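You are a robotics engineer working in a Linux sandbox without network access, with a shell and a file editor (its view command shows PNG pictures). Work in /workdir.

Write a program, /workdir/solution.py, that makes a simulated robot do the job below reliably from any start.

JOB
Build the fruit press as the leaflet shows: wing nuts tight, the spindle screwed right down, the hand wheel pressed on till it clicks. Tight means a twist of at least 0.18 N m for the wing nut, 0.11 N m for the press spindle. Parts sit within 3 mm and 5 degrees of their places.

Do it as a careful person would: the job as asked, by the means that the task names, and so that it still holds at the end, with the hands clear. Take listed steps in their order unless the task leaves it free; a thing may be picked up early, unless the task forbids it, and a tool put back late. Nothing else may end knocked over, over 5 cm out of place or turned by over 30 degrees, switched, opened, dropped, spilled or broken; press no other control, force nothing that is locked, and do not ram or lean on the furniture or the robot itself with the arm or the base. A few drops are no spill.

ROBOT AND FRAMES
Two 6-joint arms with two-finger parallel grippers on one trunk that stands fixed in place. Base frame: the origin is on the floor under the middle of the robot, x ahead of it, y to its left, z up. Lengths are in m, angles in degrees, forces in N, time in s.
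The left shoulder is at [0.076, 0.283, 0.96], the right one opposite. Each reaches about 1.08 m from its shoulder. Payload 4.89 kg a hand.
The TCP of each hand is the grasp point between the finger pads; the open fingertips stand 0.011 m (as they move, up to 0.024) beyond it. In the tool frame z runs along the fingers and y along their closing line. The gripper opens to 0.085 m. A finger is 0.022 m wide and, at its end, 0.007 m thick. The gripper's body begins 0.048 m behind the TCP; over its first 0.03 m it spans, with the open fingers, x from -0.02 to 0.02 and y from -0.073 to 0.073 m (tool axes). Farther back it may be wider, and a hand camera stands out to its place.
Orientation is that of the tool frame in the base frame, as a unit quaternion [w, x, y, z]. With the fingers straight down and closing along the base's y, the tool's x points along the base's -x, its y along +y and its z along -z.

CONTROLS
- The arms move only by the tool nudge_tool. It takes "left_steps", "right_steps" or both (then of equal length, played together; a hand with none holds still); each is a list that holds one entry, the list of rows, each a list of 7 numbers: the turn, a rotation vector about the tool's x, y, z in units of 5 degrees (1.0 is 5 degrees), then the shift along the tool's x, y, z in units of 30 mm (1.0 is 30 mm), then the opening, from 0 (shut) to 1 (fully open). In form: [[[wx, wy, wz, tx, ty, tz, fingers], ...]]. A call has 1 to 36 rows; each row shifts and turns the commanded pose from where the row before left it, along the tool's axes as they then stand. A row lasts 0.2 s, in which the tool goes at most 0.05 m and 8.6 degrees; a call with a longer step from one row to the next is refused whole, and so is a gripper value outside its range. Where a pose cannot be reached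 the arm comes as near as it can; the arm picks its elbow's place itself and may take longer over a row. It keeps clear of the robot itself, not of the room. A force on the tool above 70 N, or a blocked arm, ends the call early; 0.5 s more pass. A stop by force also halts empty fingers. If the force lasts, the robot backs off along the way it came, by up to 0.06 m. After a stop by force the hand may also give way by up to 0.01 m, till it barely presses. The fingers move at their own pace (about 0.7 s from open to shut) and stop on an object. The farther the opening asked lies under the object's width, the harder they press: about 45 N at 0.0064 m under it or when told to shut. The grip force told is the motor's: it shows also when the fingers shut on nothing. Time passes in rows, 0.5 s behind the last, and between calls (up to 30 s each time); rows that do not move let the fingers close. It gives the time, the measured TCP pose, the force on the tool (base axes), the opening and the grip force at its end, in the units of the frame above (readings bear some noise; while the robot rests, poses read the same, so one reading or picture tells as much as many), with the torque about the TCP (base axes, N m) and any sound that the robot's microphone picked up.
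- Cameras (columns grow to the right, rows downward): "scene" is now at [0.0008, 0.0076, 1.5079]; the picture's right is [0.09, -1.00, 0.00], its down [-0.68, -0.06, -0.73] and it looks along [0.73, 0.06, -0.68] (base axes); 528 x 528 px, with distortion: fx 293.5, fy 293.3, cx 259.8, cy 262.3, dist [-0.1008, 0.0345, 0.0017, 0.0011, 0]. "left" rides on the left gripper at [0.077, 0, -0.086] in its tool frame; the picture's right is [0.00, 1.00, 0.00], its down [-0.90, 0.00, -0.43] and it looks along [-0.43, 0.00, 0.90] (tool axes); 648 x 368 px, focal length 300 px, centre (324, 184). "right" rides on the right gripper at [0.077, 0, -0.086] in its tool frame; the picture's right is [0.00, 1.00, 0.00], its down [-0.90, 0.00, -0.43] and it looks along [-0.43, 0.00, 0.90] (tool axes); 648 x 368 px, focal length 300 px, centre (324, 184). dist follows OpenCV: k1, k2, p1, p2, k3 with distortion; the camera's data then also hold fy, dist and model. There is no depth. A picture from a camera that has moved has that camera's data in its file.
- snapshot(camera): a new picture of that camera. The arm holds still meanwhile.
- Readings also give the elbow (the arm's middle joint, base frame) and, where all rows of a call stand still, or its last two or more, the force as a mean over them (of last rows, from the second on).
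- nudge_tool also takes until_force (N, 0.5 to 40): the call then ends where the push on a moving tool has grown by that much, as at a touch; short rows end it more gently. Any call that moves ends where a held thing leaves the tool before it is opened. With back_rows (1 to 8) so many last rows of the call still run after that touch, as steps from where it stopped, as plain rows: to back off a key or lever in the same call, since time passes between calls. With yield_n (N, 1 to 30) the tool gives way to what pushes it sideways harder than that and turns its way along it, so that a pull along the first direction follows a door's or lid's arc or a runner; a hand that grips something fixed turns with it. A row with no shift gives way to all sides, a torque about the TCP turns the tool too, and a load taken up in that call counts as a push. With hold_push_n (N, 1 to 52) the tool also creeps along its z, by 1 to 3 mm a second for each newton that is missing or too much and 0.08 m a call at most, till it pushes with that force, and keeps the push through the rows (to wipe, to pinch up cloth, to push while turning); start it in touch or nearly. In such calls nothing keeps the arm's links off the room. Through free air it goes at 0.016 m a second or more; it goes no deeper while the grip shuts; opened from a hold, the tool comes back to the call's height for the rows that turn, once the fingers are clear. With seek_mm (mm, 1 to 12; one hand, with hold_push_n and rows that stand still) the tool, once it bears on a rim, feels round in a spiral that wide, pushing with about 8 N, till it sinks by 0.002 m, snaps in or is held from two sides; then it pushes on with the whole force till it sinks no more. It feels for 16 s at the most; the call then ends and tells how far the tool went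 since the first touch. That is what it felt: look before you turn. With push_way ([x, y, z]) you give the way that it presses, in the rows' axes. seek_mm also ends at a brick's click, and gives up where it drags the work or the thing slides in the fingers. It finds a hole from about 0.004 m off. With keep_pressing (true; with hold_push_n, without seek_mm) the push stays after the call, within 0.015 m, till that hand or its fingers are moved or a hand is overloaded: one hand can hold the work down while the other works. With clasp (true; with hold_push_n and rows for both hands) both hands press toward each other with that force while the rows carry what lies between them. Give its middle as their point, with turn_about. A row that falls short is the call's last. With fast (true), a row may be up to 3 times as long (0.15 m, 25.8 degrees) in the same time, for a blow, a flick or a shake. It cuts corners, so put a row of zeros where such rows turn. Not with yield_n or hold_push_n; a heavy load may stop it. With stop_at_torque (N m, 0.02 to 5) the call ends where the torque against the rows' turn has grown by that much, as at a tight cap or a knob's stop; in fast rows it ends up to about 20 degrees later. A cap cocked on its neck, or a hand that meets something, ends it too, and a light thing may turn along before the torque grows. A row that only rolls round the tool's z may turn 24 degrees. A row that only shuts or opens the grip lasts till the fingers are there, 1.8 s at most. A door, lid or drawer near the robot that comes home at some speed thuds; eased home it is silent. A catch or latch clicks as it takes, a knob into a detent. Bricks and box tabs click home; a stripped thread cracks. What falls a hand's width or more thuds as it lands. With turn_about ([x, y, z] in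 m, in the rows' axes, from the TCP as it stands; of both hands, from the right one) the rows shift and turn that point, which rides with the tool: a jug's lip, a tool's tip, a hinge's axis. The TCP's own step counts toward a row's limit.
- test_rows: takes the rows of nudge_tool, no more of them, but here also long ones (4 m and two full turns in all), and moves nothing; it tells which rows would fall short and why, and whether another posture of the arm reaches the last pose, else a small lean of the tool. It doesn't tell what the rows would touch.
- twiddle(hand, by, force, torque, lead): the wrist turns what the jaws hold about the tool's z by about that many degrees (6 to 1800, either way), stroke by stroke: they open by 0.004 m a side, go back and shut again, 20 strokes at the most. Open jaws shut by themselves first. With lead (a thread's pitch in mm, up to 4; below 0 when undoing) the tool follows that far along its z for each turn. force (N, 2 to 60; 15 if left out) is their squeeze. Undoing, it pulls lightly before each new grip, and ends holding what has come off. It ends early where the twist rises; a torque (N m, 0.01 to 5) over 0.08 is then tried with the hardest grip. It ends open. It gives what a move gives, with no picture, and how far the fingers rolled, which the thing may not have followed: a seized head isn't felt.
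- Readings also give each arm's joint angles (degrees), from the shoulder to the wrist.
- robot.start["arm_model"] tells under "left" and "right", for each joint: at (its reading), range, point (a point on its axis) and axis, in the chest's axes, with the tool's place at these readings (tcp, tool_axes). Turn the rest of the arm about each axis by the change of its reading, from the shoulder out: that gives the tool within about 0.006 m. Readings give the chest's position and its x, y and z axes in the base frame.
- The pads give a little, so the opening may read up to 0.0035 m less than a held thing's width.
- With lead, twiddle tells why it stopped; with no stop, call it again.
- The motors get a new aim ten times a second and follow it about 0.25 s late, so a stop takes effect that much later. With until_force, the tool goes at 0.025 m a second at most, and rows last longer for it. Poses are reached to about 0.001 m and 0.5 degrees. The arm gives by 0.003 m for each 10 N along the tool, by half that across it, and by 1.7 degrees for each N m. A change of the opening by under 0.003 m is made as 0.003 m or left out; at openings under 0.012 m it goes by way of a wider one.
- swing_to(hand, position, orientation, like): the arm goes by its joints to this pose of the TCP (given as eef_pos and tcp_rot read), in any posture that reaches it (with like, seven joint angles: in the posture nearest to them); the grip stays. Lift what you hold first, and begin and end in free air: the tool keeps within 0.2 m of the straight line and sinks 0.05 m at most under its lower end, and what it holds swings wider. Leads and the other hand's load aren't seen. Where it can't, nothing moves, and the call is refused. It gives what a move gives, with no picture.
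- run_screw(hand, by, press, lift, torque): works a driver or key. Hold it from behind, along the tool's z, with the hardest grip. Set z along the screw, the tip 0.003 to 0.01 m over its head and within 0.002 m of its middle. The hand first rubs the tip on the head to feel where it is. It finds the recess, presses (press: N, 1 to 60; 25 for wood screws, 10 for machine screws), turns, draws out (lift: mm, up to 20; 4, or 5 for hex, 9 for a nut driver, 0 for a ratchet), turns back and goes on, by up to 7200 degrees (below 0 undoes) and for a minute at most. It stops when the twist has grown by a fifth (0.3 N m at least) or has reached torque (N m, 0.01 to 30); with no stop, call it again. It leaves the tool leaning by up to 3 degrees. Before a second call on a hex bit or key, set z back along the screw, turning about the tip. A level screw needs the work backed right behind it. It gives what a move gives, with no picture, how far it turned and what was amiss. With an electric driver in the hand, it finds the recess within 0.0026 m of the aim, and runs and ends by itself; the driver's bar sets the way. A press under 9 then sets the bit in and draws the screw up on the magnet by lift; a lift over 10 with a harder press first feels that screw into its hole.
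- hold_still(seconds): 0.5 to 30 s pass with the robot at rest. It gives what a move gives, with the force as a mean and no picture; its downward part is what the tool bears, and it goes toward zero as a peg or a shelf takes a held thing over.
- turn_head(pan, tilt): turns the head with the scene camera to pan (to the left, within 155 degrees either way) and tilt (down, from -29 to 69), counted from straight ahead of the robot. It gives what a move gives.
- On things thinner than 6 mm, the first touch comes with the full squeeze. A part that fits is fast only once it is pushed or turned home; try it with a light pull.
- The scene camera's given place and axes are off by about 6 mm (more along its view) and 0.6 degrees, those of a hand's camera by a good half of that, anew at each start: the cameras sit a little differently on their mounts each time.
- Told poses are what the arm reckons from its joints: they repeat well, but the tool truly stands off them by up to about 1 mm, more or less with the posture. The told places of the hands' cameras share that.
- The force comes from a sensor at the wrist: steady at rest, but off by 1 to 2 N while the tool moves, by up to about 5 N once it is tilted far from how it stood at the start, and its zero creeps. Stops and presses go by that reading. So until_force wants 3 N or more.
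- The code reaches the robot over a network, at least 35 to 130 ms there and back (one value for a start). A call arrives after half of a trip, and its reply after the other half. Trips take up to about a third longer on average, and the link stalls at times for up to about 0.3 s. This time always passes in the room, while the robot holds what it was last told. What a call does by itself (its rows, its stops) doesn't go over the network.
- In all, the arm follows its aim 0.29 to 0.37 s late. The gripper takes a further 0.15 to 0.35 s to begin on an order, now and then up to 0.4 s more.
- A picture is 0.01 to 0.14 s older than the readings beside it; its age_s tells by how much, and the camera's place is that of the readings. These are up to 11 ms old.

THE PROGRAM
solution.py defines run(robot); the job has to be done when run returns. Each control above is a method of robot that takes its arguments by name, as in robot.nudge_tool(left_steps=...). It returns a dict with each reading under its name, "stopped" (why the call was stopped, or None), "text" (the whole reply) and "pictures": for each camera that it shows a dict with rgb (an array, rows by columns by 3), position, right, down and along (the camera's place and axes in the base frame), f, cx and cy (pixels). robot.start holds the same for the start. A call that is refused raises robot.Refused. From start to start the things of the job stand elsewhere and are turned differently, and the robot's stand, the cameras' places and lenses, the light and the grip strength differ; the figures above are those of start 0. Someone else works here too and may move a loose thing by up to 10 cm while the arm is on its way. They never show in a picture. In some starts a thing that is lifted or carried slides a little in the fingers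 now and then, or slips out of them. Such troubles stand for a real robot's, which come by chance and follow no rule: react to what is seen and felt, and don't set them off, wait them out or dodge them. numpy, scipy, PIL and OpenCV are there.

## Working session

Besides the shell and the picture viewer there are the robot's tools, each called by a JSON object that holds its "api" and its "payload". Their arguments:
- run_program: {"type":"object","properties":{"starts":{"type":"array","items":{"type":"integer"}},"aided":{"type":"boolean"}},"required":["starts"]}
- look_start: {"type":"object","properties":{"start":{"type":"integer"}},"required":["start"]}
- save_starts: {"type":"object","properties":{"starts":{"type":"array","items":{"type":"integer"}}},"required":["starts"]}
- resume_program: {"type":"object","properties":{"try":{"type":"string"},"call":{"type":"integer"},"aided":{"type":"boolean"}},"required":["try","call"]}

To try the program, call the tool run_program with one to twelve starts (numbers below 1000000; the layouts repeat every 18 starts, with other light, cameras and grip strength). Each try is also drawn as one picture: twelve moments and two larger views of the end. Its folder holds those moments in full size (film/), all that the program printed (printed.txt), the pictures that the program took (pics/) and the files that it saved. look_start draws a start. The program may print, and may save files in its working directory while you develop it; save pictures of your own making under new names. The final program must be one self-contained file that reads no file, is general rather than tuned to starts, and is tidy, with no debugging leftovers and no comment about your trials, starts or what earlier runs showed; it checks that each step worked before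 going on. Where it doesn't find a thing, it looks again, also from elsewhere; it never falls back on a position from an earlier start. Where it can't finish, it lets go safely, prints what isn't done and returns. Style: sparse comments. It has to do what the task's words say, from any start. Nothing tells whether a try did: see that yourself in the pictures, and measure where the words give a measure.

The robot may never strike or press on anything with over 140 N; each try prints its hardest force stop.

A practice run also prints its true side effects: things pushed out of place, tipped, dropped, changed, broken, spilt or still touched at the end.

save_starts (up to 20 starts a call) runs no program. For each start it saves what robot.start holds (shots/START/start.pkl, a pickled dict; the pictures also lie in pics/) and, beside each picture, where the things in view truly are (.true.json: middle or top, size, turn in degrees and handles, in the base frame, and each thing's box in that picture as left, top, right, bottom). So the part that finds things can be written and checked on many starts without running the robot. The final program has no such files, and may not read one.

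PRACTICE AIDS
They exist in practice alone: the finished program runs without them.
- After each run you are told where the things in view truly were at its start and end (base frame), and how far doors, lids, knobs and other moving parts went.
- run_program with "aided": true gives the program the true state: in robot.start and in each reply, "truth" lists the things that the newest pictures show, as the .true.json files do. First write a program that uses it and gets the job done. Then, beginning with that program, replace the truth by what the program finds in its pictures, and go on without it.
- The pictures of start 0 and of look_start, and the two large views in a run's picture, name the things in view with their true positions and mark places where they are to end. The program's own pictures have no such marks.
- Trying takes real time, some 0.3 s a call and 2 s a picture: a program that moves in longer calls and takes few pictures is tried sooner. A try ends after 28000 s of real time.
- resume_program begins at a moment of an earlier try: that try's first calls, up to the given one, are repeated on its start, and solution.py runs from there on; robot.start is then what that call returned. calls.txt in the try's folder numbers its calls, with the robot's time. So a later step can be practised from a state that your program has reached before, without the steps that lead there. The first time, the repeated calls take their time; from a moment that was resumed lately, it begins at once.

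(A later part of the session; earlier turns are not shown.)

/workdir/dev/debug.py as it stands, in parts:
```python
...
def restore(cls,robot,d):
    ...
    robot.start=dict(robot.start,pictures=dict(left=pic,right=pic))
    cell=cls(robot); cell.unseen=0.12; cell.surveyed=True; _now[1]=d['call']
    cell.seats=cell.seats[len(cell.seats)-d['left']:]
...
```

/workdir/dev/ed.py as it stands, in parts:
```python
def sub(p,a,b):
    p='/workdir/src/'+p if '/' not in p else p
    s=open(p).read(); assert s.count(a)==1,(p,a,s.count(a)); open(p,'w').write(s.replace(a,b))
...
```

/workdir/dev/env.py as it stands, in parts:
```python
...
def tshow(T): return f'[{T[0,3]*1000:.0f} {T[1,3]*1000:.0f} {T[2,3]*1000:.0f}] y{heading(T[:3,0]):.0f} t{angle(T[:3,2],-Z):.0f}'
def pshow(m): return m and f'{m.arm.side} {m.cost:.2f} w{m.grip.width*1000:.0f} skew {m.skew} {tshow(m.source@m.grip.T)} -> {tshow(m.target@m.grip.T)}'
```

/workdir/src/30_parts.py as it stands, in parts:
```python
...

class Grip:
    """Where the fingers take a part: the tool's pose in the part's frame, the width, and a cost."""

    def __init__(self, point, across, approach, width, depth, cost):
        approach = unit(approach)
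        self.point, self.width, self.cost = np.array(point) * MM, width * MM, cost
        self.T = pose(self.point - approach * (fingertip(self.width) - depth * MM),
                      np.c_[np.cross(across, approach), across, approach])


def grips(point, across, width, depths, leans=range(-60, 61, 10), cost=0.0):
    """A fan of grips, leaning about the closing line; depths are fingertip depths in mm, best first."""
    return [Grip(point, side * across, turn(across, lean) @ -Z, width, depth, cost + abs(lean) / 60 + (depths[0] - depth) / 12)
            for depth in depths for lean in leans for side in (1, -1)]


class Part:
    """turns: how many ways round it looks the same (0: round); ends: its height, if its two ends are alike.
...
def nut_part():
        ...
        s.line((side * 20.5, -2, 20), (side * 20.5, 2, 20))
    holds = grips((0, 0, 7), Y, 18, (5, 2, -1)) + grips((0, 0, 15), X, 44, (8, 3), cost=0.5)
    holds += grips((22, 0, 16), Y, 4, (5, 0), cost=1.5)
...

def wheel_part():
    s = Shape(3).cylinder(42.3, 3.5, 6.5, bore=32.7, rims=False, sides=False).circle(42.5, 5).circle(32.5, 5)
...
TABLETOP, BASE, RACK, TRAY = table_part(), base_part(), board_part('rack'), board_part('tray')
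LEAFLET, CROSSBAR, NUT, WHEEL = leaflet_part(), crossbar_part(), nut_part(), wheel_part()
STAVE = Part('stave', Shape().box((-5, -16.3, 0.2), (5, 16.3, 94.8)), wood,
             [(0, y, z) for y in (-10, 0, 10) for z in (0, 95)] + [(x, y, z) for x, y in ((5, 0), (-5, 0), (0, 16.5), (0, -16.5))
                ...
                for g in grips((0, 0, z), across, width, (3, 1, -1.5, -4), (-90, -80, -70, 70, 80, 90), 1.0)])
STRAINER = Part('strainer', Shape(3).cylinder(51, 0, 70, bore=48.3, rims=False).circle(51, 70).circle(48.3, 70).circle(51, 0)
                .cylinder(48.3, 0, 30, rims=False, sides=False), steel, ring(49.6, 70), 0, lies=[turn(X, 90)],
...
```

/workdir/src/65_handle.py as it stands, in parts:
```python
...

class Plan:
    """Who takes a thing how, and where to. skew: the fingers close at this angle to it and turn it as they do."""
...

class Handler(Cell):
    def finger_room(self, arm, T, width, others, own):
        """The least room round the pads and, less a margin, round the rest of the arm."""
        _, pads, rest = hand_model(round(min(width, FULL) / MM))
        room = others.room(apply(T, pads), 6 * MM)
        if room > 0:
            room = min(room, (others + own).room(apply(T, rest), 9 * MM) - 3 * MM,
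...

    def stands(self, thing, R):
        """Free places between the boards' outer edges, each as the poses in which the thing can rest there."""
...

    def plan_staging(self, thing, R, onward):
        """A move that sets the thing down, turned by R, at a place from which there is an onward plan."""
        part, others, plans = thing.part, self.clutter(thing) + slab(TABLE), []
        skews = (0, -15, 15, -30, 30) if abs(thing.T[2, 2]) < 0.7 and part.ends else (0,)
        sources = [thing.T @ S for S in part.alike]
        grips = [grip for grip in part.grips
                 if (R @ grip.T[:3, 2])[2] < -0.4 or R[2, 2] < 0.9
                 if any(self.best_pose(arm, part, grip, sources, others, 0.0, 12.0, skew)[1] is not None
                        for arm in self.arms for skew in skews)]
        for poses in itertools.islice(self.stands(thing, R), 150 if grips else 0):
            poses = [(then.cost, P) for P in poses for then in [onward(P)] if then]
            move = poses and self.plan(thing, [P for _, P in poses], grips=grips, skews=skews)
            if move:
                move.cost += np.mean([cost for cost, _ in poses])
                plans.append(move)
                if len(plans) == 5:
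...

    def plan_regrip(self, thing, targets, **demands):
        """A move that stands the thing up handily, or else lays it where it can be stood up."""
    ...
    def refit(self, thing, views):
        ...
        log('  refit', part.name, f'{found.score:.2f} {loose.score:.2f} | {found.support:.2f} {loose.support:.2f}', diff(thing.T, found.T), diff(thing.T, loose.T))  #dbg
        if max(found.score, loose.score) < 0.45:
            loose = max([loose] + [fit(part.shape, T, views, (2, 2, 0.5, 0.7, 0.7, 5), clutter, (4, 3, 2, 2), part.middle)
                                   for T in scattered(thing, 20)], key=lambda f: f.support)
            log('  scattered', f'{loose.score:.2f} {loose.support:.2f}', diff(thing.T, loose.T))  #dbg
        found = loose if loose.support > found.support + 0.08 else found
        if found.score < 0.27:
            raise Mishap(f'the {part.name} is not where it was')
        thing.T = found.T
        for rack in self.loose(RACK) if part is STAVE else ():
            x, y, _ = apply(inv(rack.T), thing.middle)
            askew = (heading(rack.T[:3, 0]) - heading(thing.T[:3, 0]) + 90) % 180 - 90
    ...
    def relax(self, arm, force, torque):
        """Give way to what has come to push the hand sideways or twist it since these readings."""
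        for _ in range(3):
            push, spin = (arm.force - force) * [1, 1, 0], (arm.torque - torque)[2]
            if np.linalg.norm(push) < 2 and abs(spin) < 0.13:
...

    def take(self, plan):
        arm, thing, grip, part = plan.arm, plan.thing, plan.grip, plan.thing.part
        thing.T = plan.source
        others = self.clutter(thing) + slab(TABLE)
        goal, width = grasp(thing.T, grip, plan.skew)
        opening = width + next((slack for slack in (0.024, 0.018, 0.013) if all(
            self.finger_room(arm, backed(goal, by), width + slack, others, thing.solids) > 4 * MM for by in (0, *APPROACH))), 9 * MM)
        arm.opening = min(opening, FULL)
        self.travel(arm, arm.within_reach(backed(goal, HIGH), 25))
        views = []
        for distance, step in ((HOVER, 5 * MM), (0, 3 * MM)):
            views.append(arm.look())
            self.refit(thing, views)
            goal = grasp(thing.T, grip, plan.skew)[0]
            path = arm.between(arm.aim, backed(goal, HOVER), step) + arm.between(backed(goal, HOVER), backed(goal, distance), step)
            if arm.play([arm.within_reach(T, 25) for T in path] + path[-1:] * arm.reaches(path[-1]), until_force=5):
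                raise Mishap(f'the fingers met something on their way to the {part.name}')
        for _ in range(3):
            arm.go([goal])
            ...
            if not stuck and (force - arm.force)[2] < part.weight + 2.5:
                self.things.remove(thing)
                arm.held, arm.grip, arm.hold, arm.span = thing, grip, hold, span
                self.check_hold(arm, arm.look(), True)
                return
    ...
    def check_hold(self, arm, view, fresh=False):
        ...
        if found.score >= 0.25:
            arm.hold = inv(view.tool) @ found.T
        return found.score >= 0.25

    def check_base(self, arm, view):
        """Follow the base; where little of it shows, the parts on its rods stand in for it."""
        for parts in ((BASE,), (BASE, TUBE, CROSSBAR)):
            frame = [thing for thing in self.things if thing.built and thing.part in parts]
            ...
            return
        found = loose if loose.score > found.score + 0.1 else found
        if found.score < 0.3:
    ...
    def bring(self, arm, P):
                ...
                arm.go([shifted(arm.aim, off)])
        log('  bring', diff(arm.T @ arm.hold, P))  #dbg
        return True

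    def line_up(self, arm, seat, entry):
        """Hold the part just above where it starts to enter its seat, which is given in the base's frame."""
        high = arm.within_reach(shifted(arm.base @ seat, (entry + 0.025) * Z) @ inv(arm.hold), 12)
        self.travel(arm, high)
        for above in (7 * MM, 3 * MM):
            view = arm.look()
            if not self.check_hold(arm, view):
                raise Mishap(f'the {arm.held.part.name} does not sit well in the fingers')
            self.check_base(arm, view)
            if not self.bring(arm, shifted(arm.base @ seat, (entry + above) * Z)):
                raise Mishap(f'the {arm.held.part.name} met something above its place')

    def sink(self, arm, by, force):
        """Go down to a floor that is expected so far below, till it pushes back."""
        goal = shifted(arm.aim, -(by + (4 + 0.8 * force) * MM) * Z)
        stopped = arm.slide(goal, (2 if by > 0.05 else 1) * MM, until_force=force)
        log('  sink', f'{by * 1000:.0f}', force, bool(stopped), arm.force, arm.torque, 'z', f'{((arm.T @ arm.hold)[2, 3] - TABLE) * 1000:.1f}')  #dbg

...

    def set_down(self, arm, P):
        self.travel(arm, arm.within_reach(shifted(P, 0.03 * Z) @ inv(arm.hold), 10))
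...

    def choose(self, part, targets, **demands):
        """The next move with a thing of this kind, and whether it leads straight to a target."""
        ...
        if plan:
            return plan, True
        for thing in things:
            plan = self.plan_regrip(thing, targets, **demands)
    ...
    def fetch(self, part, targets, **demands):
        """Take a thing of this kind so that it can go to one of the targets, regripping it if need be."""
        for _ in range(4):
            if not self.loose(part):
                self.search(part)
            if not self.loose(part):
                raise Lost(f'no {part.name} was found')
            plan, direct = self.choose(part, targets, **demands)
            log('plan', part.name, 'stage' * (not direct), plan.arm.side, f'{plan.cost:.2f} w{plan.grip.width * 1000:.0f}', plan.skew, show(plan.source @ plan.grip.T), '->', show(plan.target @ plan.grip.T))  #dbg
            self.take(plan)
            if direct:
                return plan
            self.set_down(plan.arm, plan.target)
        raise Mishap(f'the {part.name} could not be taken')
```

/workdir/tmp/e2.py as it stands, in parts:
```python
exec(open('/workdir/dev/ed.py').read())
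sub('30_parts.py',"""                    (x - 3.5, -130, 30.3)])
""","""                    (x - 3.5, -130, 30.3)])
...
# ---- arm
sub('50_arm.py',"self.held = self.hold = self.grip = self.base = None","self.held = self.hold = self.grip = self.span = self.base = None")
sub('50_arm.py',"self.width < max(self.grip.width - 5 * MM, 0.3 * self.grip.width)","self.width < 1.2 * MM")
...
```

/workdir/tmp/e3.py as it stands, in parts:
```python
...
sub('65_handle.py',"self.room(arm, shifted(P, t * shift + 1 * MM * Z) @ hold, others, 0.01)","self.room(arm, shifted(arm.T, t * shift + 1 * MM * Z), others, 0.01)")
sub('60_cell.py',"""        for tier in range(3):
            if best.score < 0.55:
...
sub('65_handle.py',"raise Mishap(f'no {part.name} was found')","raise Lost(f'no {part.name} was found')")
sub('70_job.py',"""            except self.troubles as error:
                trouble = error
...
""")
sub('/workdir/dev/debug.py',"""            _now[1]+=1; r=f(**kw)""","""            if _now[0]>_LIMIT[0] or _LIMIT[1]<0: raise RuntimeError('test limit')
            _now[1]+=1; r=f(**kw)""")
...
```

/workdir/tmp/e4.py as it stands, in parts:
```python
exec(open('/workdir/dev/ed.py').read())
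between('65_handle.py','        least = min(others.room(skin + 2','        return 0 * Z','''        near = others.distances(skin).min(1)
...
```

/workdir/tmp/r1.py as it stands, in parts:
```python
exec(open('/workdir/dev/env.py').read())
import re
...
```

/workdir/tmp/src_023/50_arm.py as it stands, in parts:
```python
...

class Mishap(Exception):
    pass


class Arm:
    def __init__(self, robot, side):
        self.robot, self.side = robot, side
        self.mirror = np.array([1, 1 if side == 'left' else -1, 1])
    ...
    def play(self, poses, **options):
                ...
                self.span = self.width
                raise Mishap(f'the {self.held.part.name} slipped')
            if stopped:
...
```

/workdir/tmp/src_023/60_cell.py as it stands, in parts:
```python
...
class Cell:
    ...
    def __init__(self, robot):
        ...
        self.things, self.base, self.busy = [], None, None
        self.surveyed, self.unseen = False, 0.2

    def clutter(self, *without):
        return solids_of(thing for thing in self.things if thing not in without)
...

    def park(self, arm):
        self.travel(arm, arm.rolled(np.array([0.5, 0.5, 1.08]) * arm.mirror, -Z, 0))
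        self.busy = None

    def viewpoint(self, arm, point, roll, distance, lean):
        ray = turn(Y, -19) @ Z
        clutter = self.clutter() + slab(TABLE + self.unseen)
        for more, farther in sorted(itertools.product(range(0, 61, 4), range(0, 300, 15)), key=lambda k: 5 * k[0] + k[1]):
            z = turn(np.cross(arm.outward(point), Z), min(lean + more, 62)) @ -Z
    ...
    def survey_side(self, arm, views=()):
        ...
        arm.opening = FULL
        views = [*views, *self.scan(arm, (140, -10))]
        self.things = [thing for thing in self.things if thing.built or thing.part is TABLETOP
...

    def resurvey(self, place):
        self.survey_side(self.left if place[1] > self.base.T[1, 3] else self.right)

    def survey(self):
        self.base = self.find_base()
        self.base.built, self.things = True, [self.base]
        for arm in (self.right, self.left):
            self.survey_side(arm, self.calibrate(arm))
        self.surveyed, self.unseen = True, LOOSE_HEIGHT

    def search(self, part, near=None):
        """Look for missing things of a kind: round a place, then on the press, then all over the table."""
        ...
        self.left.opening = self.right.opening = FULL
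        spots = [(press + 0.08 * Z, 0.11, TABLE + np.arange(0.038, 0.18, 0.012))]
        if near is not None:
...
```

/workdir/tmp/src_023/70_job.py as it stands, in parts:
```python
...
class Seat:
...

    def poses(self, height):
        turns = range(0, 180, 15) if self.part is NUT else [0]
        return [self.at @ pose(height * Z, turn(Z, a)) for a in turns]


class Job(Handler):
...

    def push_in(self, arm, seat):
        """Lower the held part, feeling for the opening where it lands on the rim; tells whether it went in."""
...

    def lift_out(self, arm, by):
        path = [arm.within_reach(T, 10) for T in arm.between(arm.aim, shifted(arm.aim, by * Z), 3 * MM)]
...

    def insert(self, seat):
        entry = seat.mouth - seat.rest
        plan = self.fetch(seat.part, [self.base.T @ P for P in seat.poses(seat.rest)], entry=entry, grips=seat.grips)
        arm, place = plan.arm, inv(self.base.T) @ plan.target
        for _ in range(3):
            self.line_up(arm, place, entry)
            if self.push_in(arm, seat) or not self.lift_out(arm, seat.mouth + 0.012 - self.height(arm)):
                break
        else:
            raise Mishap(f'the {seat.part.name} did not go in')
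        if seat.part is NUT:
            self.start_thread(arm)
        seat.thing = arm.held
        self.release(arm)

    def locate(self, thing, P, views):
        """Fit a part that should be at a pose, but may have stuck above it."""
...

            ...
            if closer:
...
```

```bash
cd /workdir; python tmp/odd.py 2>&1 | cut -c1-600; tmp/l.sh 023 170 12
```

```text
0 023_start0/ [849.  61.] {} wing nut [ 988. -149.  750.] up[-0. -0.  1.] dir135 | stave [706. 251. 787.] up[-0.  0.  1.] dir14 | stave [677. 308. 788.] up[0. 0. 1.] dir146 | stave [729. 562. 787.] up[ 0. -0.  1.] dir101 | stave [670. 514. 787.] up[0. 0. 1.] dir113 | stave [791. 556. 787.] up[ 0. -0.  1.] dir92 | stave [729. 169. 756.] up[0. 1. 0.] dir70
1 023_start1/ [774. 220.] {'wing nut': 1} plate [ 684. -264.  785.] up[-0.   0.2  1. ] dir92 | stave [659. 436. 787.] up[-0. -0.  1.] dir153 | stave [620. 255. 787.] up[-0. -0.  1.] dir120 | stave [619. 331. 787.] up[ 0. -0.  1.] dir119 | stave [839. 696. 787.] up[0. 0. 1.] dir136 | stave [616. 526. 744.] up[-1.  0. -0.] dir26 | stave [690. 323. 744.] up[-1.  0.  0.] dir99
2 023_start2/ [838. 161.] {} plate [ 707. -334.  783.] up[0.  0.1 1. ] dir87 | stave [672. 165. 788.] up[ 0. -0.  1.] dir127 | stave [769. 666. 788.] up[0. 0. 1.] dir100 | stave [827. 630. 788.] up[0. 0. 1.] dir122 | stave [984. 284. 745.] up[-1.  0. -0.] dir107
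3 023_start3/ [789. 107.] {} plate [ 702. -361.  784.] up[-0.   0.1  1. ] dir96 | stave [617. 361. 788.] up[0. 0. 1.] dir5 | stave [647. 532. 787.] up[-0.  0.  1.] dir171 | stave [619. 140. 788.] up[ 0. -0.  1.] dir112 | stave [757. 592. 788.] up[0. 0. 1.] dir104 | stave [687. 604. 787.] up[-0.  0.  1.] dir87 | stave [686. 237. 745.] up[-1.  0.  0.] dir67
4 023_start4/ [763. 202.] {} stave [780. 373. 787.] up[ 0. -0.  1.] dir67 | stave [979. 370. 798.] up[-0. -0.  1.] dir173 | stave [927. 354. 787.] up[0. 0. 1.] dir78 | stave [774. 696. 788.] up[ 0. -0.  1.] dir22 | stave [638. 499. 786.] up[-0.  0.  1.] dir178 | stave [822. 679. 788.] up[ 0. -0.  1.] dir22
5 023_start5/ [824.  76.] {} wing nut [964. -73. 750.] up[ 0. -0.  1.] dir74 | plate [ 721. -386.  786.] up[-0.   0.2  1. ] dir92 | stave [1021.   89.  787.] up[ 0. -0.  1.] dir145 | stave [950. 220. 787.] up[ 0. -0.  1.] dir89 | stave [682. 359. 788.] up[0. 0. 1.] dir169 | stave [756. 551. 787.] up[0. 0. 1.] dir144 | stave [839. 561. 788.] up[0. 0. 1.] dir62 | stave [974. 308. 754.] up[-1.  0.  0.] dir141
6 022_start6/ [840. 112.] {'table': 1, 'leaflet': 1} stave [1014.  142.  787.] up[-0. -0.  1.] dir14 | stave [1244.  242.  797.] up[-0. -0.  1.] dir94 | stave [1011.  355.  787.] up[ 0. -0.  1.] dir27 | stave [971. 243. 787.] up[0. 0. 1.] dir100 | stave [1212.  240.  798.] up[-0. -0.  1.] dir97 | stave [674. 356. 788.] up[-0. -0.  1.] dir54 | stave [671. 551. 787.] up[0. 0. 1.] dir64
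7 023_start7/ [816. 122.] {} stave [682. 279. 788.] up[0. 0. 1.] dir125 | stave [1019.  233.  788.] up[ 0. -0.  1.] dir64 | stave [684. 369. 788.] up[ 0. -0.  1.] dir100 | stave [670. 425. 788.] up[-0.  0.  1.] dir150 | stave [886. 586. 787.] up[ 0. -0.  1.] dir141 | stave [671. 529. 787.] up[0. 0. 1.] dir41 | stave [922. 230. 756.] up[-0.  1.  0.] dir88
8 023_start8/ [823. 170.] {} wing nut [987.  -4. 750.] up[ 0. -0.  1.] dir52 | stave [859. 330. 786.] up[ 0. -0.  1.] dir40 | stave [974. 300. 787.] up[-0.  0.  1.] dir22 | stave [805. 330. 787.] up[0. 0. 1.] dir105 | stave [851. 628. 787.] up[ 0. -0.  1.] dir174 | stave [900. 628. 788.] up[ 0. -0.  1.] dir65 | stave [710. 626. 787.] up[ 0. -0.  1.] dir103
9 022_start9/ [842. 113.] {'table': 1, 'leaflet': 1, 'stave': 1, 'wing nut': 1} stave [863. 276. 787.] up[0. 0. 1.] dir61 | stave [674.  72. 787.] up[-0. -0.  1.] dir151 | stave [675. 552. 787.] up[0. 0. 1.] dir149 | stave [682. 342. 787.] up[0. 0. 1.] dir79 | stave [765. 576. 787.] up[0. 0. 1.] dir78
10 none
11 none
12 022_start12 [784. 129.] {'table': 1, 'leaflet': 1} wing nut [780. -61. 751.] up[0. 0. 1.] dir56 | stave [970. 330. 787.] up[ 0. -0.  1.] dir52 | stave [955. 198. 788.] up[0. 0. 1.] dir84 | stave [627. 177. 787.] up[0. 0. 1.] dir109 | stave [730. 580. 787.] up[ 0. -0.  1.] dir144 | stave [745. 622. 787.] up[ 0. -0.  1.] dir18 | stave [801. 585. 788.] up[ 0. -0.  1.] dir34 | stave [637. 316. 787.] up[0. 0. 1.] dir100
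13 none
14 none
15 none
16 none
17 none
== 023_start0 18 cps, last: 2458 #984    trim left [ 0.74  1.3  -1.23] [ 0.01 -0.26 -0.23]
861 #338   scattered 0.31 0.36 [-0.02  0.02 -0.05] [-0.05  0.16  1.13]
865 #339 TROUBLE Mishap('the fingers met something on their way to the plate')
1445 #597 TROUBLE Mishap('the wing nut was not gripped')
1515 #630 TROUBLE Mishap('the wing nut was not gripped')
1607 #675 TROUBLE Mishap('the wing nut slipped')
1611 #677 TROUBLE Mishap('the wing nut slipped')
== 023_start1 21 cps, last: 2252 #920 checkpoint 20 --------------------
850 #348 TROUBLE Mishap('the stave was not gripped')
== 023_start2 21 cps, last: 2096 #834    trim left [-0.3 -0.4 -1.1] [-0.03  0.11  0.03]
838 #335   scattered 0.38 0.42 [-0.06  0.25 -0.12] [ 0.07 -0.    0.03]
841 #336 TROUBLE Mishap('the fingers met something on their way to the stave')
== 023_start3 21 cps, last: 1961 #763    trim left [0.9 0.1 0.7] [-0.03  0.11 -0.08]
383 #147   scattered 0.42 0.48 [-0.43  0.09 -0.01] [-0.03 -0.09 -3.69]
800 #315 TROUBLE Mishap('the stave was not gripped')
== 023_start4 17 cps, last: 2048 #825    trim left [0.14 0.2  1.07] [-0.18 -0.19 -0.21]
814 #338   scattered 0.45 0.53 [7.04 3.15 0.01] [-0.05 -0.19 -0.32]
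826 #343 TROUBLE Mishap('the stave was not gripped')
1443 #601 TROUBLE Mishap('the wing nut is not seen on its thread')
1596 #660 NOT SEATED wing nut
== 023_start5 11 cps, last: 1159 #481    trim left [-0.1 -2.2  0.3] [0.11 0.03 0.17]
760 #308 TROUBLE Mishap('the stave was not gripped')
843 #343 TROUBLE Mishap('no way to grip the stave was found')
922 #377 TROUBLE Mishap('no way to grip the stave was found')
999 #411 TROUBLE Mishap('no way to grip the stave was found')
1074 #445 TROUBLE Mishap('no way to grip the stave was found')
== 023_start7 21 cps, last: 2174 #851 checkpoint 20 --------------------
294 #109   scattered 0.40 0.48 [ 0.16 -1.2  -0.01] [-0.43  0.4  -2.25]
796 #318 TROUBLE Mishap('the stave did not go in')
827 #329   scattered 0.23 0.26 [-3.81  5.98 -0.02] [ 0.25 -0.02  0.42]
827 #329 TROUBLE Mishap('the stave is not where it was')
918 #365   scattered 0.50 0.54 [ 0.42 -0.53 -0.07] [-0.21  0.09 -2.38]
== 023_start8 21 cps, last: 1798 #708    trim left [-0.7 -0.5  1.5] [0.03 0.36 0.14]
547 #213   scattered 0.45 0.51 [ 0.16 -0.3  -0.03] [ 0.12 -0.06 -1.26]
```

```bash
cd /workdir; cp -r src tmp/src_024; cat > tmp/ed1.py <<'EOF'
exec(open('/workdir/dev/ed.py').read())
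# parts
between('30_parts.py','class Grip:','class Part:','''class Grip:
    """Where the fingers take a part: the tool's pose in the part's frame, the width, and a cost."""

    def __init__(self, point, across, approach, width, depth, aside, cost):
        R = np.c_[np.cross(across, approach), across, approach]
        self.point, self.width, self.cost = np.array(point) * MM, width * MM, cost
        self.T = pose(self.point + R @ [aside * MM, 0, depth * MM - fingertip(self.width)], R)


def grips(point, across, width, depths, leans=range(-60, 61, 10), cost=0.0, asides=(0,)):
    """A fan of grips, leaning about the closing line; depths are fingertip depths in mm, best first."""
    return [Grip(point, side * across, turn(across, lean) @ -Z, width, depth, aside,
                 cost + abs(lean) / 60 + (depths[0] - depth) / 12 + abs(aside) / 24)
            for depth, lean, aside, side in itertools.product(depths, leans, asides, (1, -1))]


''')
sub('30_parts.py',"holds = grips((0, 0, 7), Y, 18, (5, 2, -1)) + grips","holds = grips((0, 0, 7), Y, 18, (5, 2), asides=(0, -6, 6)) + grips")
between('30_parts.py',"STAVE = Part(","STRAINER = Part(","")
sub('30_parts.py',"def wheel_part():",'''def stave_part():
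    holds = grips((0, 0, 85), X, 10, (9, 3), (0, -7, 7, -15, 15, -22, 22, -30, 30, -45, 45, -60, 60))
    holds += grips((0, 0, 82), Y, 33, (10, 2), cost=1.0)
    for z, leans in ((74, range(40, 91, 10)), (50, (70, 80, 90))):
        for lean in leans:
            # For a stave that lies flat: the pads' lowest corners stay 3 mm above what it lies on.
            depth = (2 - 11 * math.cos(math.radians(lean))) / math.sin(math.radians(lean))
            holds += grips((0, 0, z), Y, 33, (depth,), (-lean, lean), 1.2) + grips((0, 0, z), X, 10, (5,), (-lean, lean), 1.0)
    paint = [(0, y, z) for y in (-10, 0, 10) for z in (0, 95)]
    paint += [(x, y, z) for x, y in ((5, 0), (-5, 0), (0, 16.5), (0, -16.5)) for z in (15, 47, 80)]
    return Part('stave', Shape().box((-5, -16.3, 0.2), (5, 16.3, 94.8)), wood, paint, 2, 95, [turn(X, 90), turn(Y, 90)], holds)


def wheel_part():''')
sub('30_parts.py',"LEAFLET, CROSSBAR, NUT, WHEEL = leaflet_part(), crossbar_part(), nut_part(), wheel_part()",
 "LEAFLET, CROSSBAR, NUT, STAVE, WHEEL = leaflet_part(), crossbar_part(), nut_part(), stave_part(), wheel_part()")
# cell
between('60_cell.py',"    def park(self, arm):","    def viewpoint(",'''    def park(self, arm):
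        spot = arm.rolled(np.array([0.5, 0.5, 1.08]) * arm.mirror, -Z, 0)
        self.travel(arm, spot)
        if gap(arm.T, spot) > 0.05:
            raise Mishap(f'the {arm.side} arm could not be drawn aside')
        self.busy = None

''')
sub('60_cell.py',"        self.base = self.find_base()\n","        self.park(self.right)\n        self.park(self.left)\n        self.base = self.find_base()\n")
sub('60_cell.py',"        self.surveyed, self.unseen = False, 0.2\n","        self.surveyed, self.unseen = False, 0.2\n        self.rolls = {arm: itertools.cycle([(140, -10), (70, -90), (20, -140)]) for arm in self.arms}\n")
sub('60_cell.py',"views = [*views, *self.scan(arm, (140, -10))]","views = [*views, *self.scan(arm, next(self.rolls[arm]))]")
EOF
python tmp/ed1.py; grep -n "skew" src/*.py | cut -c1-140
```

```text
src/65_handle.py:18:    """Who takes a thing how, and where to. skew: the fingers close at this angle to it and turn it as they do."""
src/65_handle.py:20:    def __init__(self, cost, arm, thing, grip, source, skew, target):
src/65_handle.py:22:        self.source, self.skew, self.target = source, skew, target
src/65_handle.py:25:def grasp(P, grip, skew=0):
src/65_handle.py:27:    point, a = apply(P, grip.point), math.radians(abs(skew))
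src/65_handle.py:28:    T = pose(point, turn(Z, skew)) @ shifted(P, -point) @ grip.T if skew else P @ grip.T
src/65_handle.py:42:    def best_pose(self, arm, part, grip, poses, others, rise, limit, skew=0):
src/65_handle.py:46:            T, width = grasp(P, grip, skew)
src/65_handle.py:55:                T, own = grasp(P, grip, skew)[0], part.shape.solids.moved(P)
src/65_handle.py:65:    def plan(self, thing, targets, entry=0.0, grips=None, arms=None, limit=12.0, skews=(0,), at=None):
src/65_handle.py:71:        for skew, grip, arm in itertools.product(skews, grips or part.grips, arms or self.arms):
src/65_handle.py:72:            cost = grip.cost + 0.3 * (arm is not self.busy) + abs(skew) / 12
src/65_handle.py:74:                first, source = self.best_pose(arm, part, grip, sources, others, 0.0, limit - cost, skew)
src/65_handle.py:79:                        best = Plan(limit, arm, thing, grip, source, skew, target)
src/65_handle.py:110:        skews = (0, -15, 15, -30, 30) if abs(thing.T[2, 2]) < 0.7 and part.ends else (0,)
src/65_handle.py:114:                 if any(self.best_pose(arm, part, grip, sources, others, 0.0, 12.0, skew)[1] is not None
src/65_handle.py:115:                        for arm in self.arms for skew in skews)]
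src/65_handle.py:118:            move = poses and self.plan(thing, [P for _, P in poses], grips=grips, skews=skews)
src/65_handle.py:158:            askew = (heading(rack.T[:3, 0]) - heading(thing.T[:3, 0]) + 90) % 180 - 90
src/65_handle.py:159:            if abs(y) < 0.135 and min(abs(x - slot) for slot in SLOTS) < 4 * MM and abs(thing.T[2, 2]) > 0.99 and abs(a
src/65_handle.py:160:                thing.T = pose(thing.T[:3, 3], turn(Z, askew) @ thing.T[:3, :3])
src/65_handle.py:175:        goal, width = grasp(thing.T, grip, plan.skew)
src/65_handle.py:184:            goal = grasp(thing.T, grip, plan.skew)[0]
src/65_handle.py:243:        aside, askew = (1.3, 1.0) if fresh else (0.5, 0.4)
src/65_handle.py:252:        found = still = attempts([0], [0], (aside, 0.3, 0.6, 0.3, askew, 0.5), (7, 5, 3, 2))[0]
src/65_handle.py:253:        slid = max(attempts((3, 6, 10, 14), [0], (0.5 * aside, 0.3, 3, 0.3, 0.7 * askew, 0.5), (8, 5, 3, 2, 2)), key=me
src/65_handle.py:378:            log('plan', part.name, 'stage' * (not direct), plan.arm.side, f'{plan.cost:.2f} w{plan.grip.width * 1000:.0
```

```bash
cd /workdir; cat > tmp/ed2.py <<'EOF'
exec(open('/workdir/dev/ed.py').read())
F='65_handle.py'
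between(F,'class Plan:','class Handler(Cell):','''class Slipped(Mishap):
    pass


class Plan:
    """Who takes a thing how, and where to."""

    def __init__(self, cost, arm, thing, grip, source, target):
        self.cost, self.arm, self.thing, self.grip, self.source, self.target = cost, arm, thing, grip, source, target


''')
between(F,'    def best_pose(','    def stands(','''    def best_pose(self, arm, part, grip, poses, others, rise, limit):
        """Among the part's poses, the cheapest at which the arm can hold it so and raise it; and the cost."""
        ranked = []
        for P in poses:
            T = P @ grip.T
            if T[2, 2] < -0.4 and arm.reaches(T):
                spare, roll, _ = arm.posture(shifted(T, rise * Z))
                if spare >= STRETCH and abs(roll) < MAX_ROLL - 6:
                    failures = sum(gap(T, F) < 8 * MM and T[:3, 2] @ F[:3, 2] > 0.98 for F in self.failed)
                    ranked.append((0.4 * max(0, 1 - spare / 0.025) + 0.2 * (roll / 170) ** 2 + 0.6 * (1 + T[2, 2])
                                   + 0.8 * max(0, -T[2, 0]) + 0.6 * failures, P))
        best, width = (limit, None), grip.width + 9 * MM
        for cost, P in sorted(ranked, key=lambda entry: entry[0]):
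            if cost < best[0]:
                T, own = P @ grip.T, part.shape.solids.moved(P)
                room = self.finger_room(arm, T, width, others, own)
                for Q, opening in [(T, grip.width)] + [(backed(T, by), width) for by in APPROACH if T[2, 2] > -0.998]:
                    if room > 0.8 * MM:
                        room = min(room, self.finger_room(arm, Q, opening, others, own))
                cost += 1.2 * (1 - room / (6 * MM)) ** 2
                if room > 0.8 * MM and cost < best[0]:
                    best = (cost, P)
        return best

    def plan(self, thing, targets, entry=0.0, grips=None, limit=12.0, at=None):
        """The best arm and grip to bring a thing to one of the target poses."""
        part, best = thing.part, None
        others = self.clutter(thing) + slab(TABLE)
        sources = [(thing.T if at is None else at) @ S for S in part.alike]
        targets = [T @ S for T in targets for S in part.alike]
        for grip, arm in itertools.product(grips or part.grips, self.arms):
            cost = grip.cost + 0.3 * (arm is not self.busy)
            if cost < limit:
                first, source = self.best_pose(arm, part, grip, sources, others, 0.0, limit - cost)
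                if source is not None:
                    second, target = self.best_pose(arm, part, grip, targets, others, entry + 8 * MM, limit - cost - first)
                    if target is not None:
                        limit = cost + first + second
                        best = Plan(limit, arm, thing, grip, source, target)
        return best

    def usable(self, thing, P, limit=12.0):
        """The grips by which an arm can take the thing at this pose."""
        part, others = thing.part, self.clutter(thing) + slab(TABLE)
        poses = [P @ S for S in part.alike]
        return (grip for grip in part.grips
                if any(self.best_pose(arm, part, grip, poses, others, 0.0, limit)[1] is not None for arm in self.arms))

''')
between(F,'    def plan_staging(','    def plan_regrip(','''    def plan_staging(self, thing, R, onward):
        """A move that sets the thing down, turned by R, at a place from which there is an onward plan."""
        grips = [grip for grip in self.usable(thing, thing.T) if (R @ grip.T[:3, 2])[2] < -0.4 or R[2, 2] < 0.9]
        plans = []
        for poses in itertools.islice(self.stands(thing, R), 150 if grips else 0):
            poses = [(then.cost, P) for P in poses for then in [onward(P)] if then]
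            move = poses and self.plan(thing, [P for _, P in poses], grips=grips)
            if move:
                move.cost += np.mean([cost for cost, _ in poses])
                plans.append(move)
                if len(plans) == 5:
                    break
        return min(plans, key=lambda plan: plan.cost, default=None)

''')
between(F,'        if max(found.score, loose.score) < 0.45:','        thing.T = found.T\n        for rack','''        if max(found.score, loose.score) < 0.45:
            fits = (fit(part.shape, T, views, (2, 2, 0.5, 0.7, 0.7, 5), clutter, (4, 3, 2, 2), part.middle) for T in scattered(thing, 20))
            loose = max([loose] + [f for f in fits if f.score > 0.55 or gap(f.T, thing.T) < 3 * MM], key=lambda f: f.support)
            log('  scattered', f'{loose.score:.2f} {loose.support:.2f}', diff(thing.T, loose.T))  #dbg
        found = loose if loose.support > found.support + 0.08 else found
        newest = fit(part.shape, found.T, views[-1:], (1, 1, 0.5, 0.5, 0.5, 1), clutter, (3, 2), part.middle)
        log('  newest', f'{newest.score:.2f} n{newest.count}', versus(part, found.T))  #dbg
        if found.score < 0.27 or newest.score < 0.27 and newest.count > 20:
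            raise Mishap(f'the {part.name} is not where it was')
''')
between(F,'    def take(self, plan):','        for _ in range(3):\n            arm.go([goal])','''    def take(self, plan):
        arm, thing, grip, part = plan.arm, plan.thing, plan.grip, plan.thing.part
        thing.T = plan.source
        others, goal = self.clutter(thing) + slab(TABLE), thing.T @ grip.T
        self.failed.append(goal)
        opening = grip.width + next((slack for slack in (0.024, 0.018, 0.013) if all(
            self.finger_room(arm, backed(goal, by), grip.width + slack, others, thing.solids) > 4 * MM for by in (0, *APPROACH))), 9 * MM)
        arm.opening = min(opening, FULL)
        self.travel(arm, arm.within_reach(backed(goal, HIGH), 25))
        views = []
        for distance, step in ((HOVER, 5 * MM), (0, 3 * MM)):
            views.append(arm.look())
            self.refit(thing, views)
            goal = thing.T @ grip.T
            path = arm.between(arm.aim, backed(goal, HOVER), step) + arm.between(backed(goal, HOVER), backed(goal, distance), step)
            if arm.play([arm.within_reach(T, 25) for T in path] + path[-1:] * arm.reaches(path[-1]), until_force=5):
                raise Mishap(f'the fingers met something on their way to the {part.name}')
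''')
sub(F,"                self.things.remove(thing)\n                arm.held, arm.grip","                self.things.remove(thing)\n                self.failed.pop()\n                arm.held, arm.grip")
sub(F,'''            arm.hold = inv(view.tool) @ found.T
        return found.score >= 0.25
''','''            arm.hold = inv(view.tool) @ found.T
        if gap(arm.hold, inv(arm.grip.T)) > 4 * MM or twist(arm.hold, inv(arm.grip.T)) > 4:
            arm.grip = copy.copy(arm.grip)
            arm.grip.T = inv(arm.hold)
        return found.score >= 0.25
''')
between(F,'    def check_base(','        found = loose if loose.score > found.score + 0.1','''    def check_base(self, arm, views):
        """Follow the base, where the views show enough of it."""
        clutter = self.clutter(self.base)
        if arm.held:
            clutter += arm.held.part.shape.solids.moved(arm.T @ arm.hold)
        found, loose = (fit(BASE.shape, arm.base, views, (mm, mm, 0.1, 0.03, 0.03, degrees), clutter, reaches)
                        for mm, degrees, reaches in ((1, 0.3, (5, 3, 2, 2)), (4, 2, (12, 8, 5, 3, 2, 2))))
        log('  base', f'{found.score:.2f} {loose.score:.2f} n{found.count}', diff(arm.base, found.T), diff(arm.base, loose.T))  #dbg
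        if found.count < 60:
            return
''')
between(F,"        log('  bring', diff","    def sink(",'''        log('  bring', diff(arm.T @ arm.hold, P))  #dbg
        return gap(arm.T @ arm.hold, P) < 2.5 * MM and twist(arm.T @ arm.hold, P) < 3

    def line_up(self, arm, seat, entry):
        """Hold the part just above where it starts to enter its seat, which is given in the base's frame.
        Gives up where the part has shifted much in the fingers."""
        grip = arm.grip
        self.travel(arm, arm.within_reach(shifted(arm.base @ seat, (entry + 0.025) * Z) @ inv(arm.hold), 12))
        for above in (7 * MM, 3 * MM):
            view = arm.look()
            if not self.check_hold(arm, view):
                raise Mishap(f'the {arm.held.part.name} does not sit well in the fingers')
            self.check_base(arm, [view])
            if arm.grip is not grip:
                return False
            if not self.bring(arm, shifted(arm.base @ seat, (entry + above) * Z)):
                raise Mishap(f'the {arm.held.part.name} could not be brought over its place')
        return True

''')
between(F,"    def set_down(","    def choose(",'''    def set_down(self, arm, P, grip):
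        """Set the held thing down at a pose that was chosen for this grip."""
        if arm.grip is grip:
            self.travel(arm, arm.within_reach(shifted(P, 0.03 * Z) @ inv(arm.hold), 10))
            seen = self.check_hold(arm, arm.look())
        if arm.grip is not grip:
            return self.put_away(arm)
        if seen and self.bring(arm, shifted(P, 5 * MM * Z)):
            self.sink(arm, 5 * MM, 3)
            self.release(arm).T = P
        else:
            self.sink(arm, 0.06, 3)
            self.things.remove(self.release(arm))
            self.resurvey(P[:3, 3])

    def put_away(self, arm):
        """Set the held thing down at a free place."""
        thing, part, others = arm.held, arm.held.part, self.clutter() + slab(TABLE)
        thing.T = arm.T @ arm.hold
        for R in (np.eye(3), *part.lies, thing.T[:3, :3]):
            for poses in itertools.islice(self.stands(thing, R), 300):
                P = self.best_pose(arm, part, arm.grip, [P @ S for P in poses for S in part.alike], others, 0.03, 2.0)[1]
                if P is not None:
                    return self.set_down(arm, P, arm.grip)
        raise Mishap(f'there is no free place for the {part.name}')

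''')
sub(F,"f'{plan.cost:.2f} w{plan.grip.width * 1000:.0f}', plan.skew, show","f'{plan.cost:.2f} w{plan.grip.width * 1000:.0f}', show")
sub(F,"                return plan\n            self.set_down(plan.arm, plan.target)","                return plan.arm\n            self.set_down(plan.arm, plan.target, plan.grip)")
sub(F,"class Handler(Cell):\n","class Handler(Cell):\n    def __init__(self, robot):\n        super().__init__(robot)\n        self.failed = []\n\n")
s=open('/workdir/src/'+F).read()
s=s.replace('''class Slipped(Mishap):
    pass


''','')
open('/workdir/src/'+F,'w').write(s)
sub('50_arm.py','''class Mishap(Exception):
    pass
''','''class Mishap(Exception):
    pass


class Slipped(Mishap):
    pass
''')
sub('50_arm.py',"raise Mishap(f'the {self.held.part.name} slipped')","raise Slipped(f'the {self.held.part.name} slipped')")
sub('/workdir/dev/env.py'," skew {m.skew}","")
EOF
python tmp/ed2.py; sed -n 1,30p src/65_handle.py
```

```text
# ---------------------------------------------------------------- taking and placing

HOVER, HIGH = 45 * MM, 110 * MM
APPROACH = np.linspace(0, HIGH, 7)[1:]


class BaseMoved(Mishap):
    pass


class Lost(Mishap):
    pass


class Plan:
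    """Who takes a thing how, and where to."""

    def __init__(self, cost, arm, thing, grip, source, target):
        self.cost, self.arm, self.thing, self.grip, self.source, self.target = cost, arm, thing, grip, source, target


class Handler(Cell):
    def __init__(self, robot):
        super().__init__(robot)
        self.failed = []

    def finger_room(self, arm, T, width, others, own):
        """The least room round the pads and, less a margin, round the rest of the arm."""
```

```bash
cd /workdir; cat runs/023_*/log.txt | grep " bring" | python -c "
import sys,re,numpy as np
A=np.array([[float(x) for x in re.findall(r'-?\d+\.?\d*',l.split('bring')[1])] for l in sys.stdin])
g=np.linalg.norm(A[:,:3],axis=1);t=np.linalg.norm(A[:,3:],axis=1)
print(len(A),np.sort(g)[-10:],np.sort(t)[-10:])"
cat > tmp/ed3.py <<'EOF'
exec(open('/workdir/dev/ed.py').read())
F='70_job.py'
sub(F,'''    def poses(self, height):
        turns = range(0, 180, 15) if self.part is NUT else [0]
        return [self.at @ pose(height * Z, turn(Z, a)) for a in turns]
''','''    def poses(self, base, height):
        turns = range(0, 180, 15) if self.part is NUT else [0]
        return [base @ self.at @ pose(height * Z, turn(Z, a)) for a in turns]

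    def nearest(self, base, T, highest):
        """The pose in the seat, no higher than given, that is most like T."""
        height = np.clip(Thing(self.part, T).middle[2] - self.part.middle[2] - base[2, 3], self.home, highest)
        return min((P @ S for P in self.poses(base, height) for S in self.part.alike), key=lambda P: twist(P, T))
''')
between(F,"    def push_in(","    def lift_out(",'''    def push_in(self, arm, seat, slack):
        """Lower the held part, feeling for the opening where it lands on the rim; tells whether it went in."""
        for force in (*seat.forces, seat.forces[-1]):
            self.sink(arm, self.height(arm) - seat.rest, force)
            if self.height(arm) > max(seat.mouth - 3 * MM, seat.rest + 2.5 * MM):
                arm.push_down(8, seek_mm=4)
            if self.height(arm) < seat.rest + 2.5 * MM:
                break
        return self.height(arm) < seat.rest + max(slack, 2.5 * MM)

''')
between(F,"    def insert(","    def upright(",'''    def insert(self, seat):
        part, entry, slack = seat.part, seat.mouth - seat.rest, 0
        arm = self.fetch(part, seat.poses(self.base.T, seat.rest), entry=entry, grips=seat.grips)
        for _ in range(4):
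            targets = [P @ S for P in seat.poses(self.base.T, seat.rest) for S in part.alike]
            target = self.best_pose(arm, part, arm.grip, targets, self.clutter() + slab(TABLE), entry + 8 * MM, 12.0)[1]
            if target is None:
                raise Mishap(f'the {part.name} has to be gripped anew')
            if self.line_up(arm, inv(self.base.T) @ target, entry):
                if self.push_in(arm, seat, slack) or not self.lift_out(arm, seat.mouth + 0.012 - self.height(arm)):
                    break
                slack = min(entry / 2, 0.01)
        else:
            raise Mishap(f'the {part.name} did not go in')
        if part is NUT:
            self.start_thread(arm)
        seat.thing = arm.held
        self.release(arm)

    def locate(self, seat, base, P, views):
        """Fit a part that should be at a pose, but may sit higher, lower or otherwise."""
        thing, part, clutter = seat.thing, seat.part, self.clutter(seat.thing)
        found = fit(part.shape, P, views, (1, 1, 1, 0.7, 0.7, 2), clutter, (4, 3, 2, 2), part.middle)
        starts = [thing.T] + [T for mm in (0, 4, 9, 15, 21) for T in seat.poses(base, seat.home + mm * MM)[::2]]
        others = [fit(part.shape, T, views, (2.5, 2.5, 3, 3, 3, 12 if part is NUT else 3), clutter, (7, 5, 3, 2, 2), part.middle)
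                  for T in starts]
        other = max(others, key=lambda f: f.support)
        log('  locate', part.name, f'{found.score:.2f} {other.score:.2f} | {found.support:.2f} {other.support:.2f} n{found.count}', diff(P, found.T), diff(P, other.T) if other.support > found.support else '', versus(part, P))  #dbg
        return other if other.support > found.support + 0.07 else found

    def inspect(self, seat):
        """Whether the seat's part is seen to sit there. If not, it counts as loose or lost."""
        thing, part, arm = seat.thing, seat.part, self.busy
        highest = seat.rest if seat.finish else seat.home
        views = [arm.look()]
        for closer in (False, True):
            if closer:
                views = self.views_round(arm, Thing(part, P).top, (-130, -45, 45, 130), 0.17)
            self.check_base(arm, views)
            found = self.locate(seat, arm.base, seat.nearest(arm.base, thing.T, highest), views)
            P = seat.nearest(arm.base, found.T, highest)
            off = apply(found.T, part.middle) - apply(P, part.middle)
            thing.built = found.score > 0.3 and np.linalg.norm(off) < 2.5 * MM and angle(found.T[:3, 2], P[:3, 2]) < 3.5
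            if thing.built:
                thing.T = P
                return True
        log('NOT SEATED', part.name)  #dbg
        thing.T, seat.thing = found.T, None
        if found.score < LIKELY:
            self.things.remove(thing)
            self.look_again(part, thing.middle)
        return False

    def at_home(self, seat):
        return self.inspect(seat) and seat.thing.T[2, 3] - self.base.T[2, 3] < seat.home + 2.5 * MM

''')
between(F,"    def sight(","    def run_nut(",'''    def sight(self, arm, seat):
        """Follow the seat's part on its way down the thread; tells whether it was seen."""
        thing, view = seat.thing, arm.look()
        self.check_base(arm, [view])
        foot = np.r_[(arm.base @ seat.at)[:2, 3], thing.T[2, 3]]
        starts = [pose(foot, turn(Z, heading(thing.T[:3, 0]) + a)) for a in range(0, 180, 15)] if thing.part is NUT else \\
            [pose([*foot[:2], z]) for z in (foot[2], *TABLE + np.linspace(seat.home, seat.rest, 5))]
        fits = [fit(thing.part.shape, T, [view], (0.7, 0.7, 2, 0.1, 0.1, 8), self.clutter(thing)) for T in starts]
        found = max(fits, key=lambda f: f.score + 0.05 * (f is fits[0]))
        log('  sight', show(found.T), f'{found.score:.2f}', fits.index(found), diff(pose(foot), pose(found.T[:3, 3])))  #dbg
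        if found.score > 0.3:
            thing.T = found.T
        return found.score > 0.3

''')
sub(F,'''        self.sight(arm, seat)
        for _ in range(24):''','''        seen = [self.sight(arm, seat)]
        while len(seen) < 25 and (len(seen) < 3 or any(seen[-3:])):''')
sub(F,'''            height = self.sight(arm, seat)
            if tight:
                self.back_off(arm)
                return height < seat.home + 2.5 * MM
''','''            seen.append(self.sight(arm, seat))
            if tight:
                self.back_off(arm)
                return self.at_home(seat)
''')
between(F,"        height = self.sight(arm, seat)\n        for _ in range(4):","        raise Mishap('the spindle does not",'''        for _ in range(4):
            self.sight(arm, seat)
            goal = self.upright(arm, (seat.thing.T[2, 3] - arm.base[2, 3] + collar) * Z, width)
            arm.go([arm.within_reach(T, 12) for T in arm.between(arm.aim, goal, 4 * MM)])
            stopped = arm.twiddle(by=1800, force=15, torque=SPINDLE_TORQUE, lead=SPINDLE_LEAD)
            log('  twiddle', [l[:200] for l in arm.reply['text'].splitlines() if not l.startswith(('left', 'right', 'chest', 'head', 'time'))], arm.force, diff(goal, arm.T))  #dbg
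            seat.thing.T[2, 3] = max(seat.thing.T[2, 3] + arm.T[2, 3] - goal[2, 3], TABLE + seat.home)
            if 'torque' in stopped:
                self.back_off(arm)
                return self.at_home(seat)
''')
sub(F,'''        arm.fingers(FULL)
        return self.clicked() and self.inspect(seat, seat.home)''','''        arm.fingers(FULL)
        seat.thing.T[2, 3] = arm.base[2, 3] + (seat.home if self.clicked() else seat.rest)
        return self.at_home(seat) and self.clicked()''')
sub(F,"self.check_base(arm, arm.look())","self.check_base(arm, [arm.look()])")
between(F,"    def recover(","    def persist(",'''    def recover(self, trouble, seat):
        """Free the hand, and learn anew where things are."""
        log('TROUBLE', repr(trouble))  #dbg
        arm = self.busy or self.left
        thing, place = arm.held, arm.T[:3, 3]
        over = thing and np.linalg.norm((arm.T @ arm.hold - arm.base @ seat.at)[:2, 3]) < 0.03
        if thing and not arm.emptied and not (isinstance(trouble, Slipped) and over and self.height(arm) < seat.mouth + 2 * MM):
            self.lift_out(arm, 0.03)
            if isinstance(trouble, BaseMoved):
                self.relocate_base()
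            return self.put_away(arm)
        arm.held = None
        arm.fingers(max(arm.opening, max(arm.width, thing.part.width if thing else 0) + 9 * MM * (arm.opening == 0)))
        if over:
            seat.thing, thing.T = thing, arm.T @ arm.hold
            self.things.append(thing)
        self.back_off(arm)
        if isinstance(trouble, BaseMoved):
            self.relocate_base()
        if seat.thing:
            seat.thing.built = False
        else:
            self.look_again(seat.part, place)

    def complete(self, seat):
        if seat.thing is None:
            self.left.heard = self.right.heard = ''
            self.insert(seat)
        return (seat.thing.built or self.inspect(seat)) and (seat.finish is None or seat.finish(seat))

''')
sub(F,"max(arm.opening, max(arm.width, thing.part.width if thing else 0) + 9 * MM * (arm.opening == 0))","arm.opening or (arm.grip.width if thing else arm.width) + 9 * MM")
F='60_cell.py'
between(F,"    def resurvey(","    def survey(",'''    def look_again(self, part, place):
        """Survey the side on which something went amiss, and search for a part that it no longer shows."""
        missing = self.missing(part)
        self.survey_side(self.left if place[1] > self.base.T[1, 3] else self.right)
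        if self.missing(part) > min(missing, self.overlooked[part]):
            self.search(part, place)
        self.overlooked[part] = self.missing(part)

''')
sub(F,"        self.surveyed, self.unseen = True, LOOSE_HEIGHT\n","        self.surveyed, self.unseen = True, LOOSE_HEIGHT\n        self.overlooked = {part: self.missing(part) for part in COUNTS}\n")
sub(F,"        self.surveyed, self.unseen = False, 0.2\n","        self.surveyed, self.unseen, self.overlooked = False, 0.2, {}\n")
sub(F,"np.arange(0.038, 0.18, 0.012)","np.arange(0.038, 0.195, 0.012)")
sub('65_handle.py',"            self.things.remove(self.release(arm))\n            self.resurvey(P[:3, 3])","            thing = self.release(arm)\n            self.things.remove(thing)\n            self.look_again(thing.part, P[:3, 3])")
sub('/workdir/dev/debug.py',"cell.surveyed=True; _now[1]=d['call']","cell.surveyed=True; _now[1]=d['call']; cell.overlooked={p:0 for p in COUNTS}")
EOF
python tmp/ed3.py; grep -n "resurvey" src/*
```

```text
313 [1.26225988 1.27569589 1.27593103 1.35014814 1.43589693 1.44381439
 1.45797805 1.54317854 6.31252723 9.83170382] [ 0.59891569  0.59908263  0.60737139  0.61562976  0.61911227  0.62016127
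  0.67067131  0.71596089 14.98621033 16.92243481]
```

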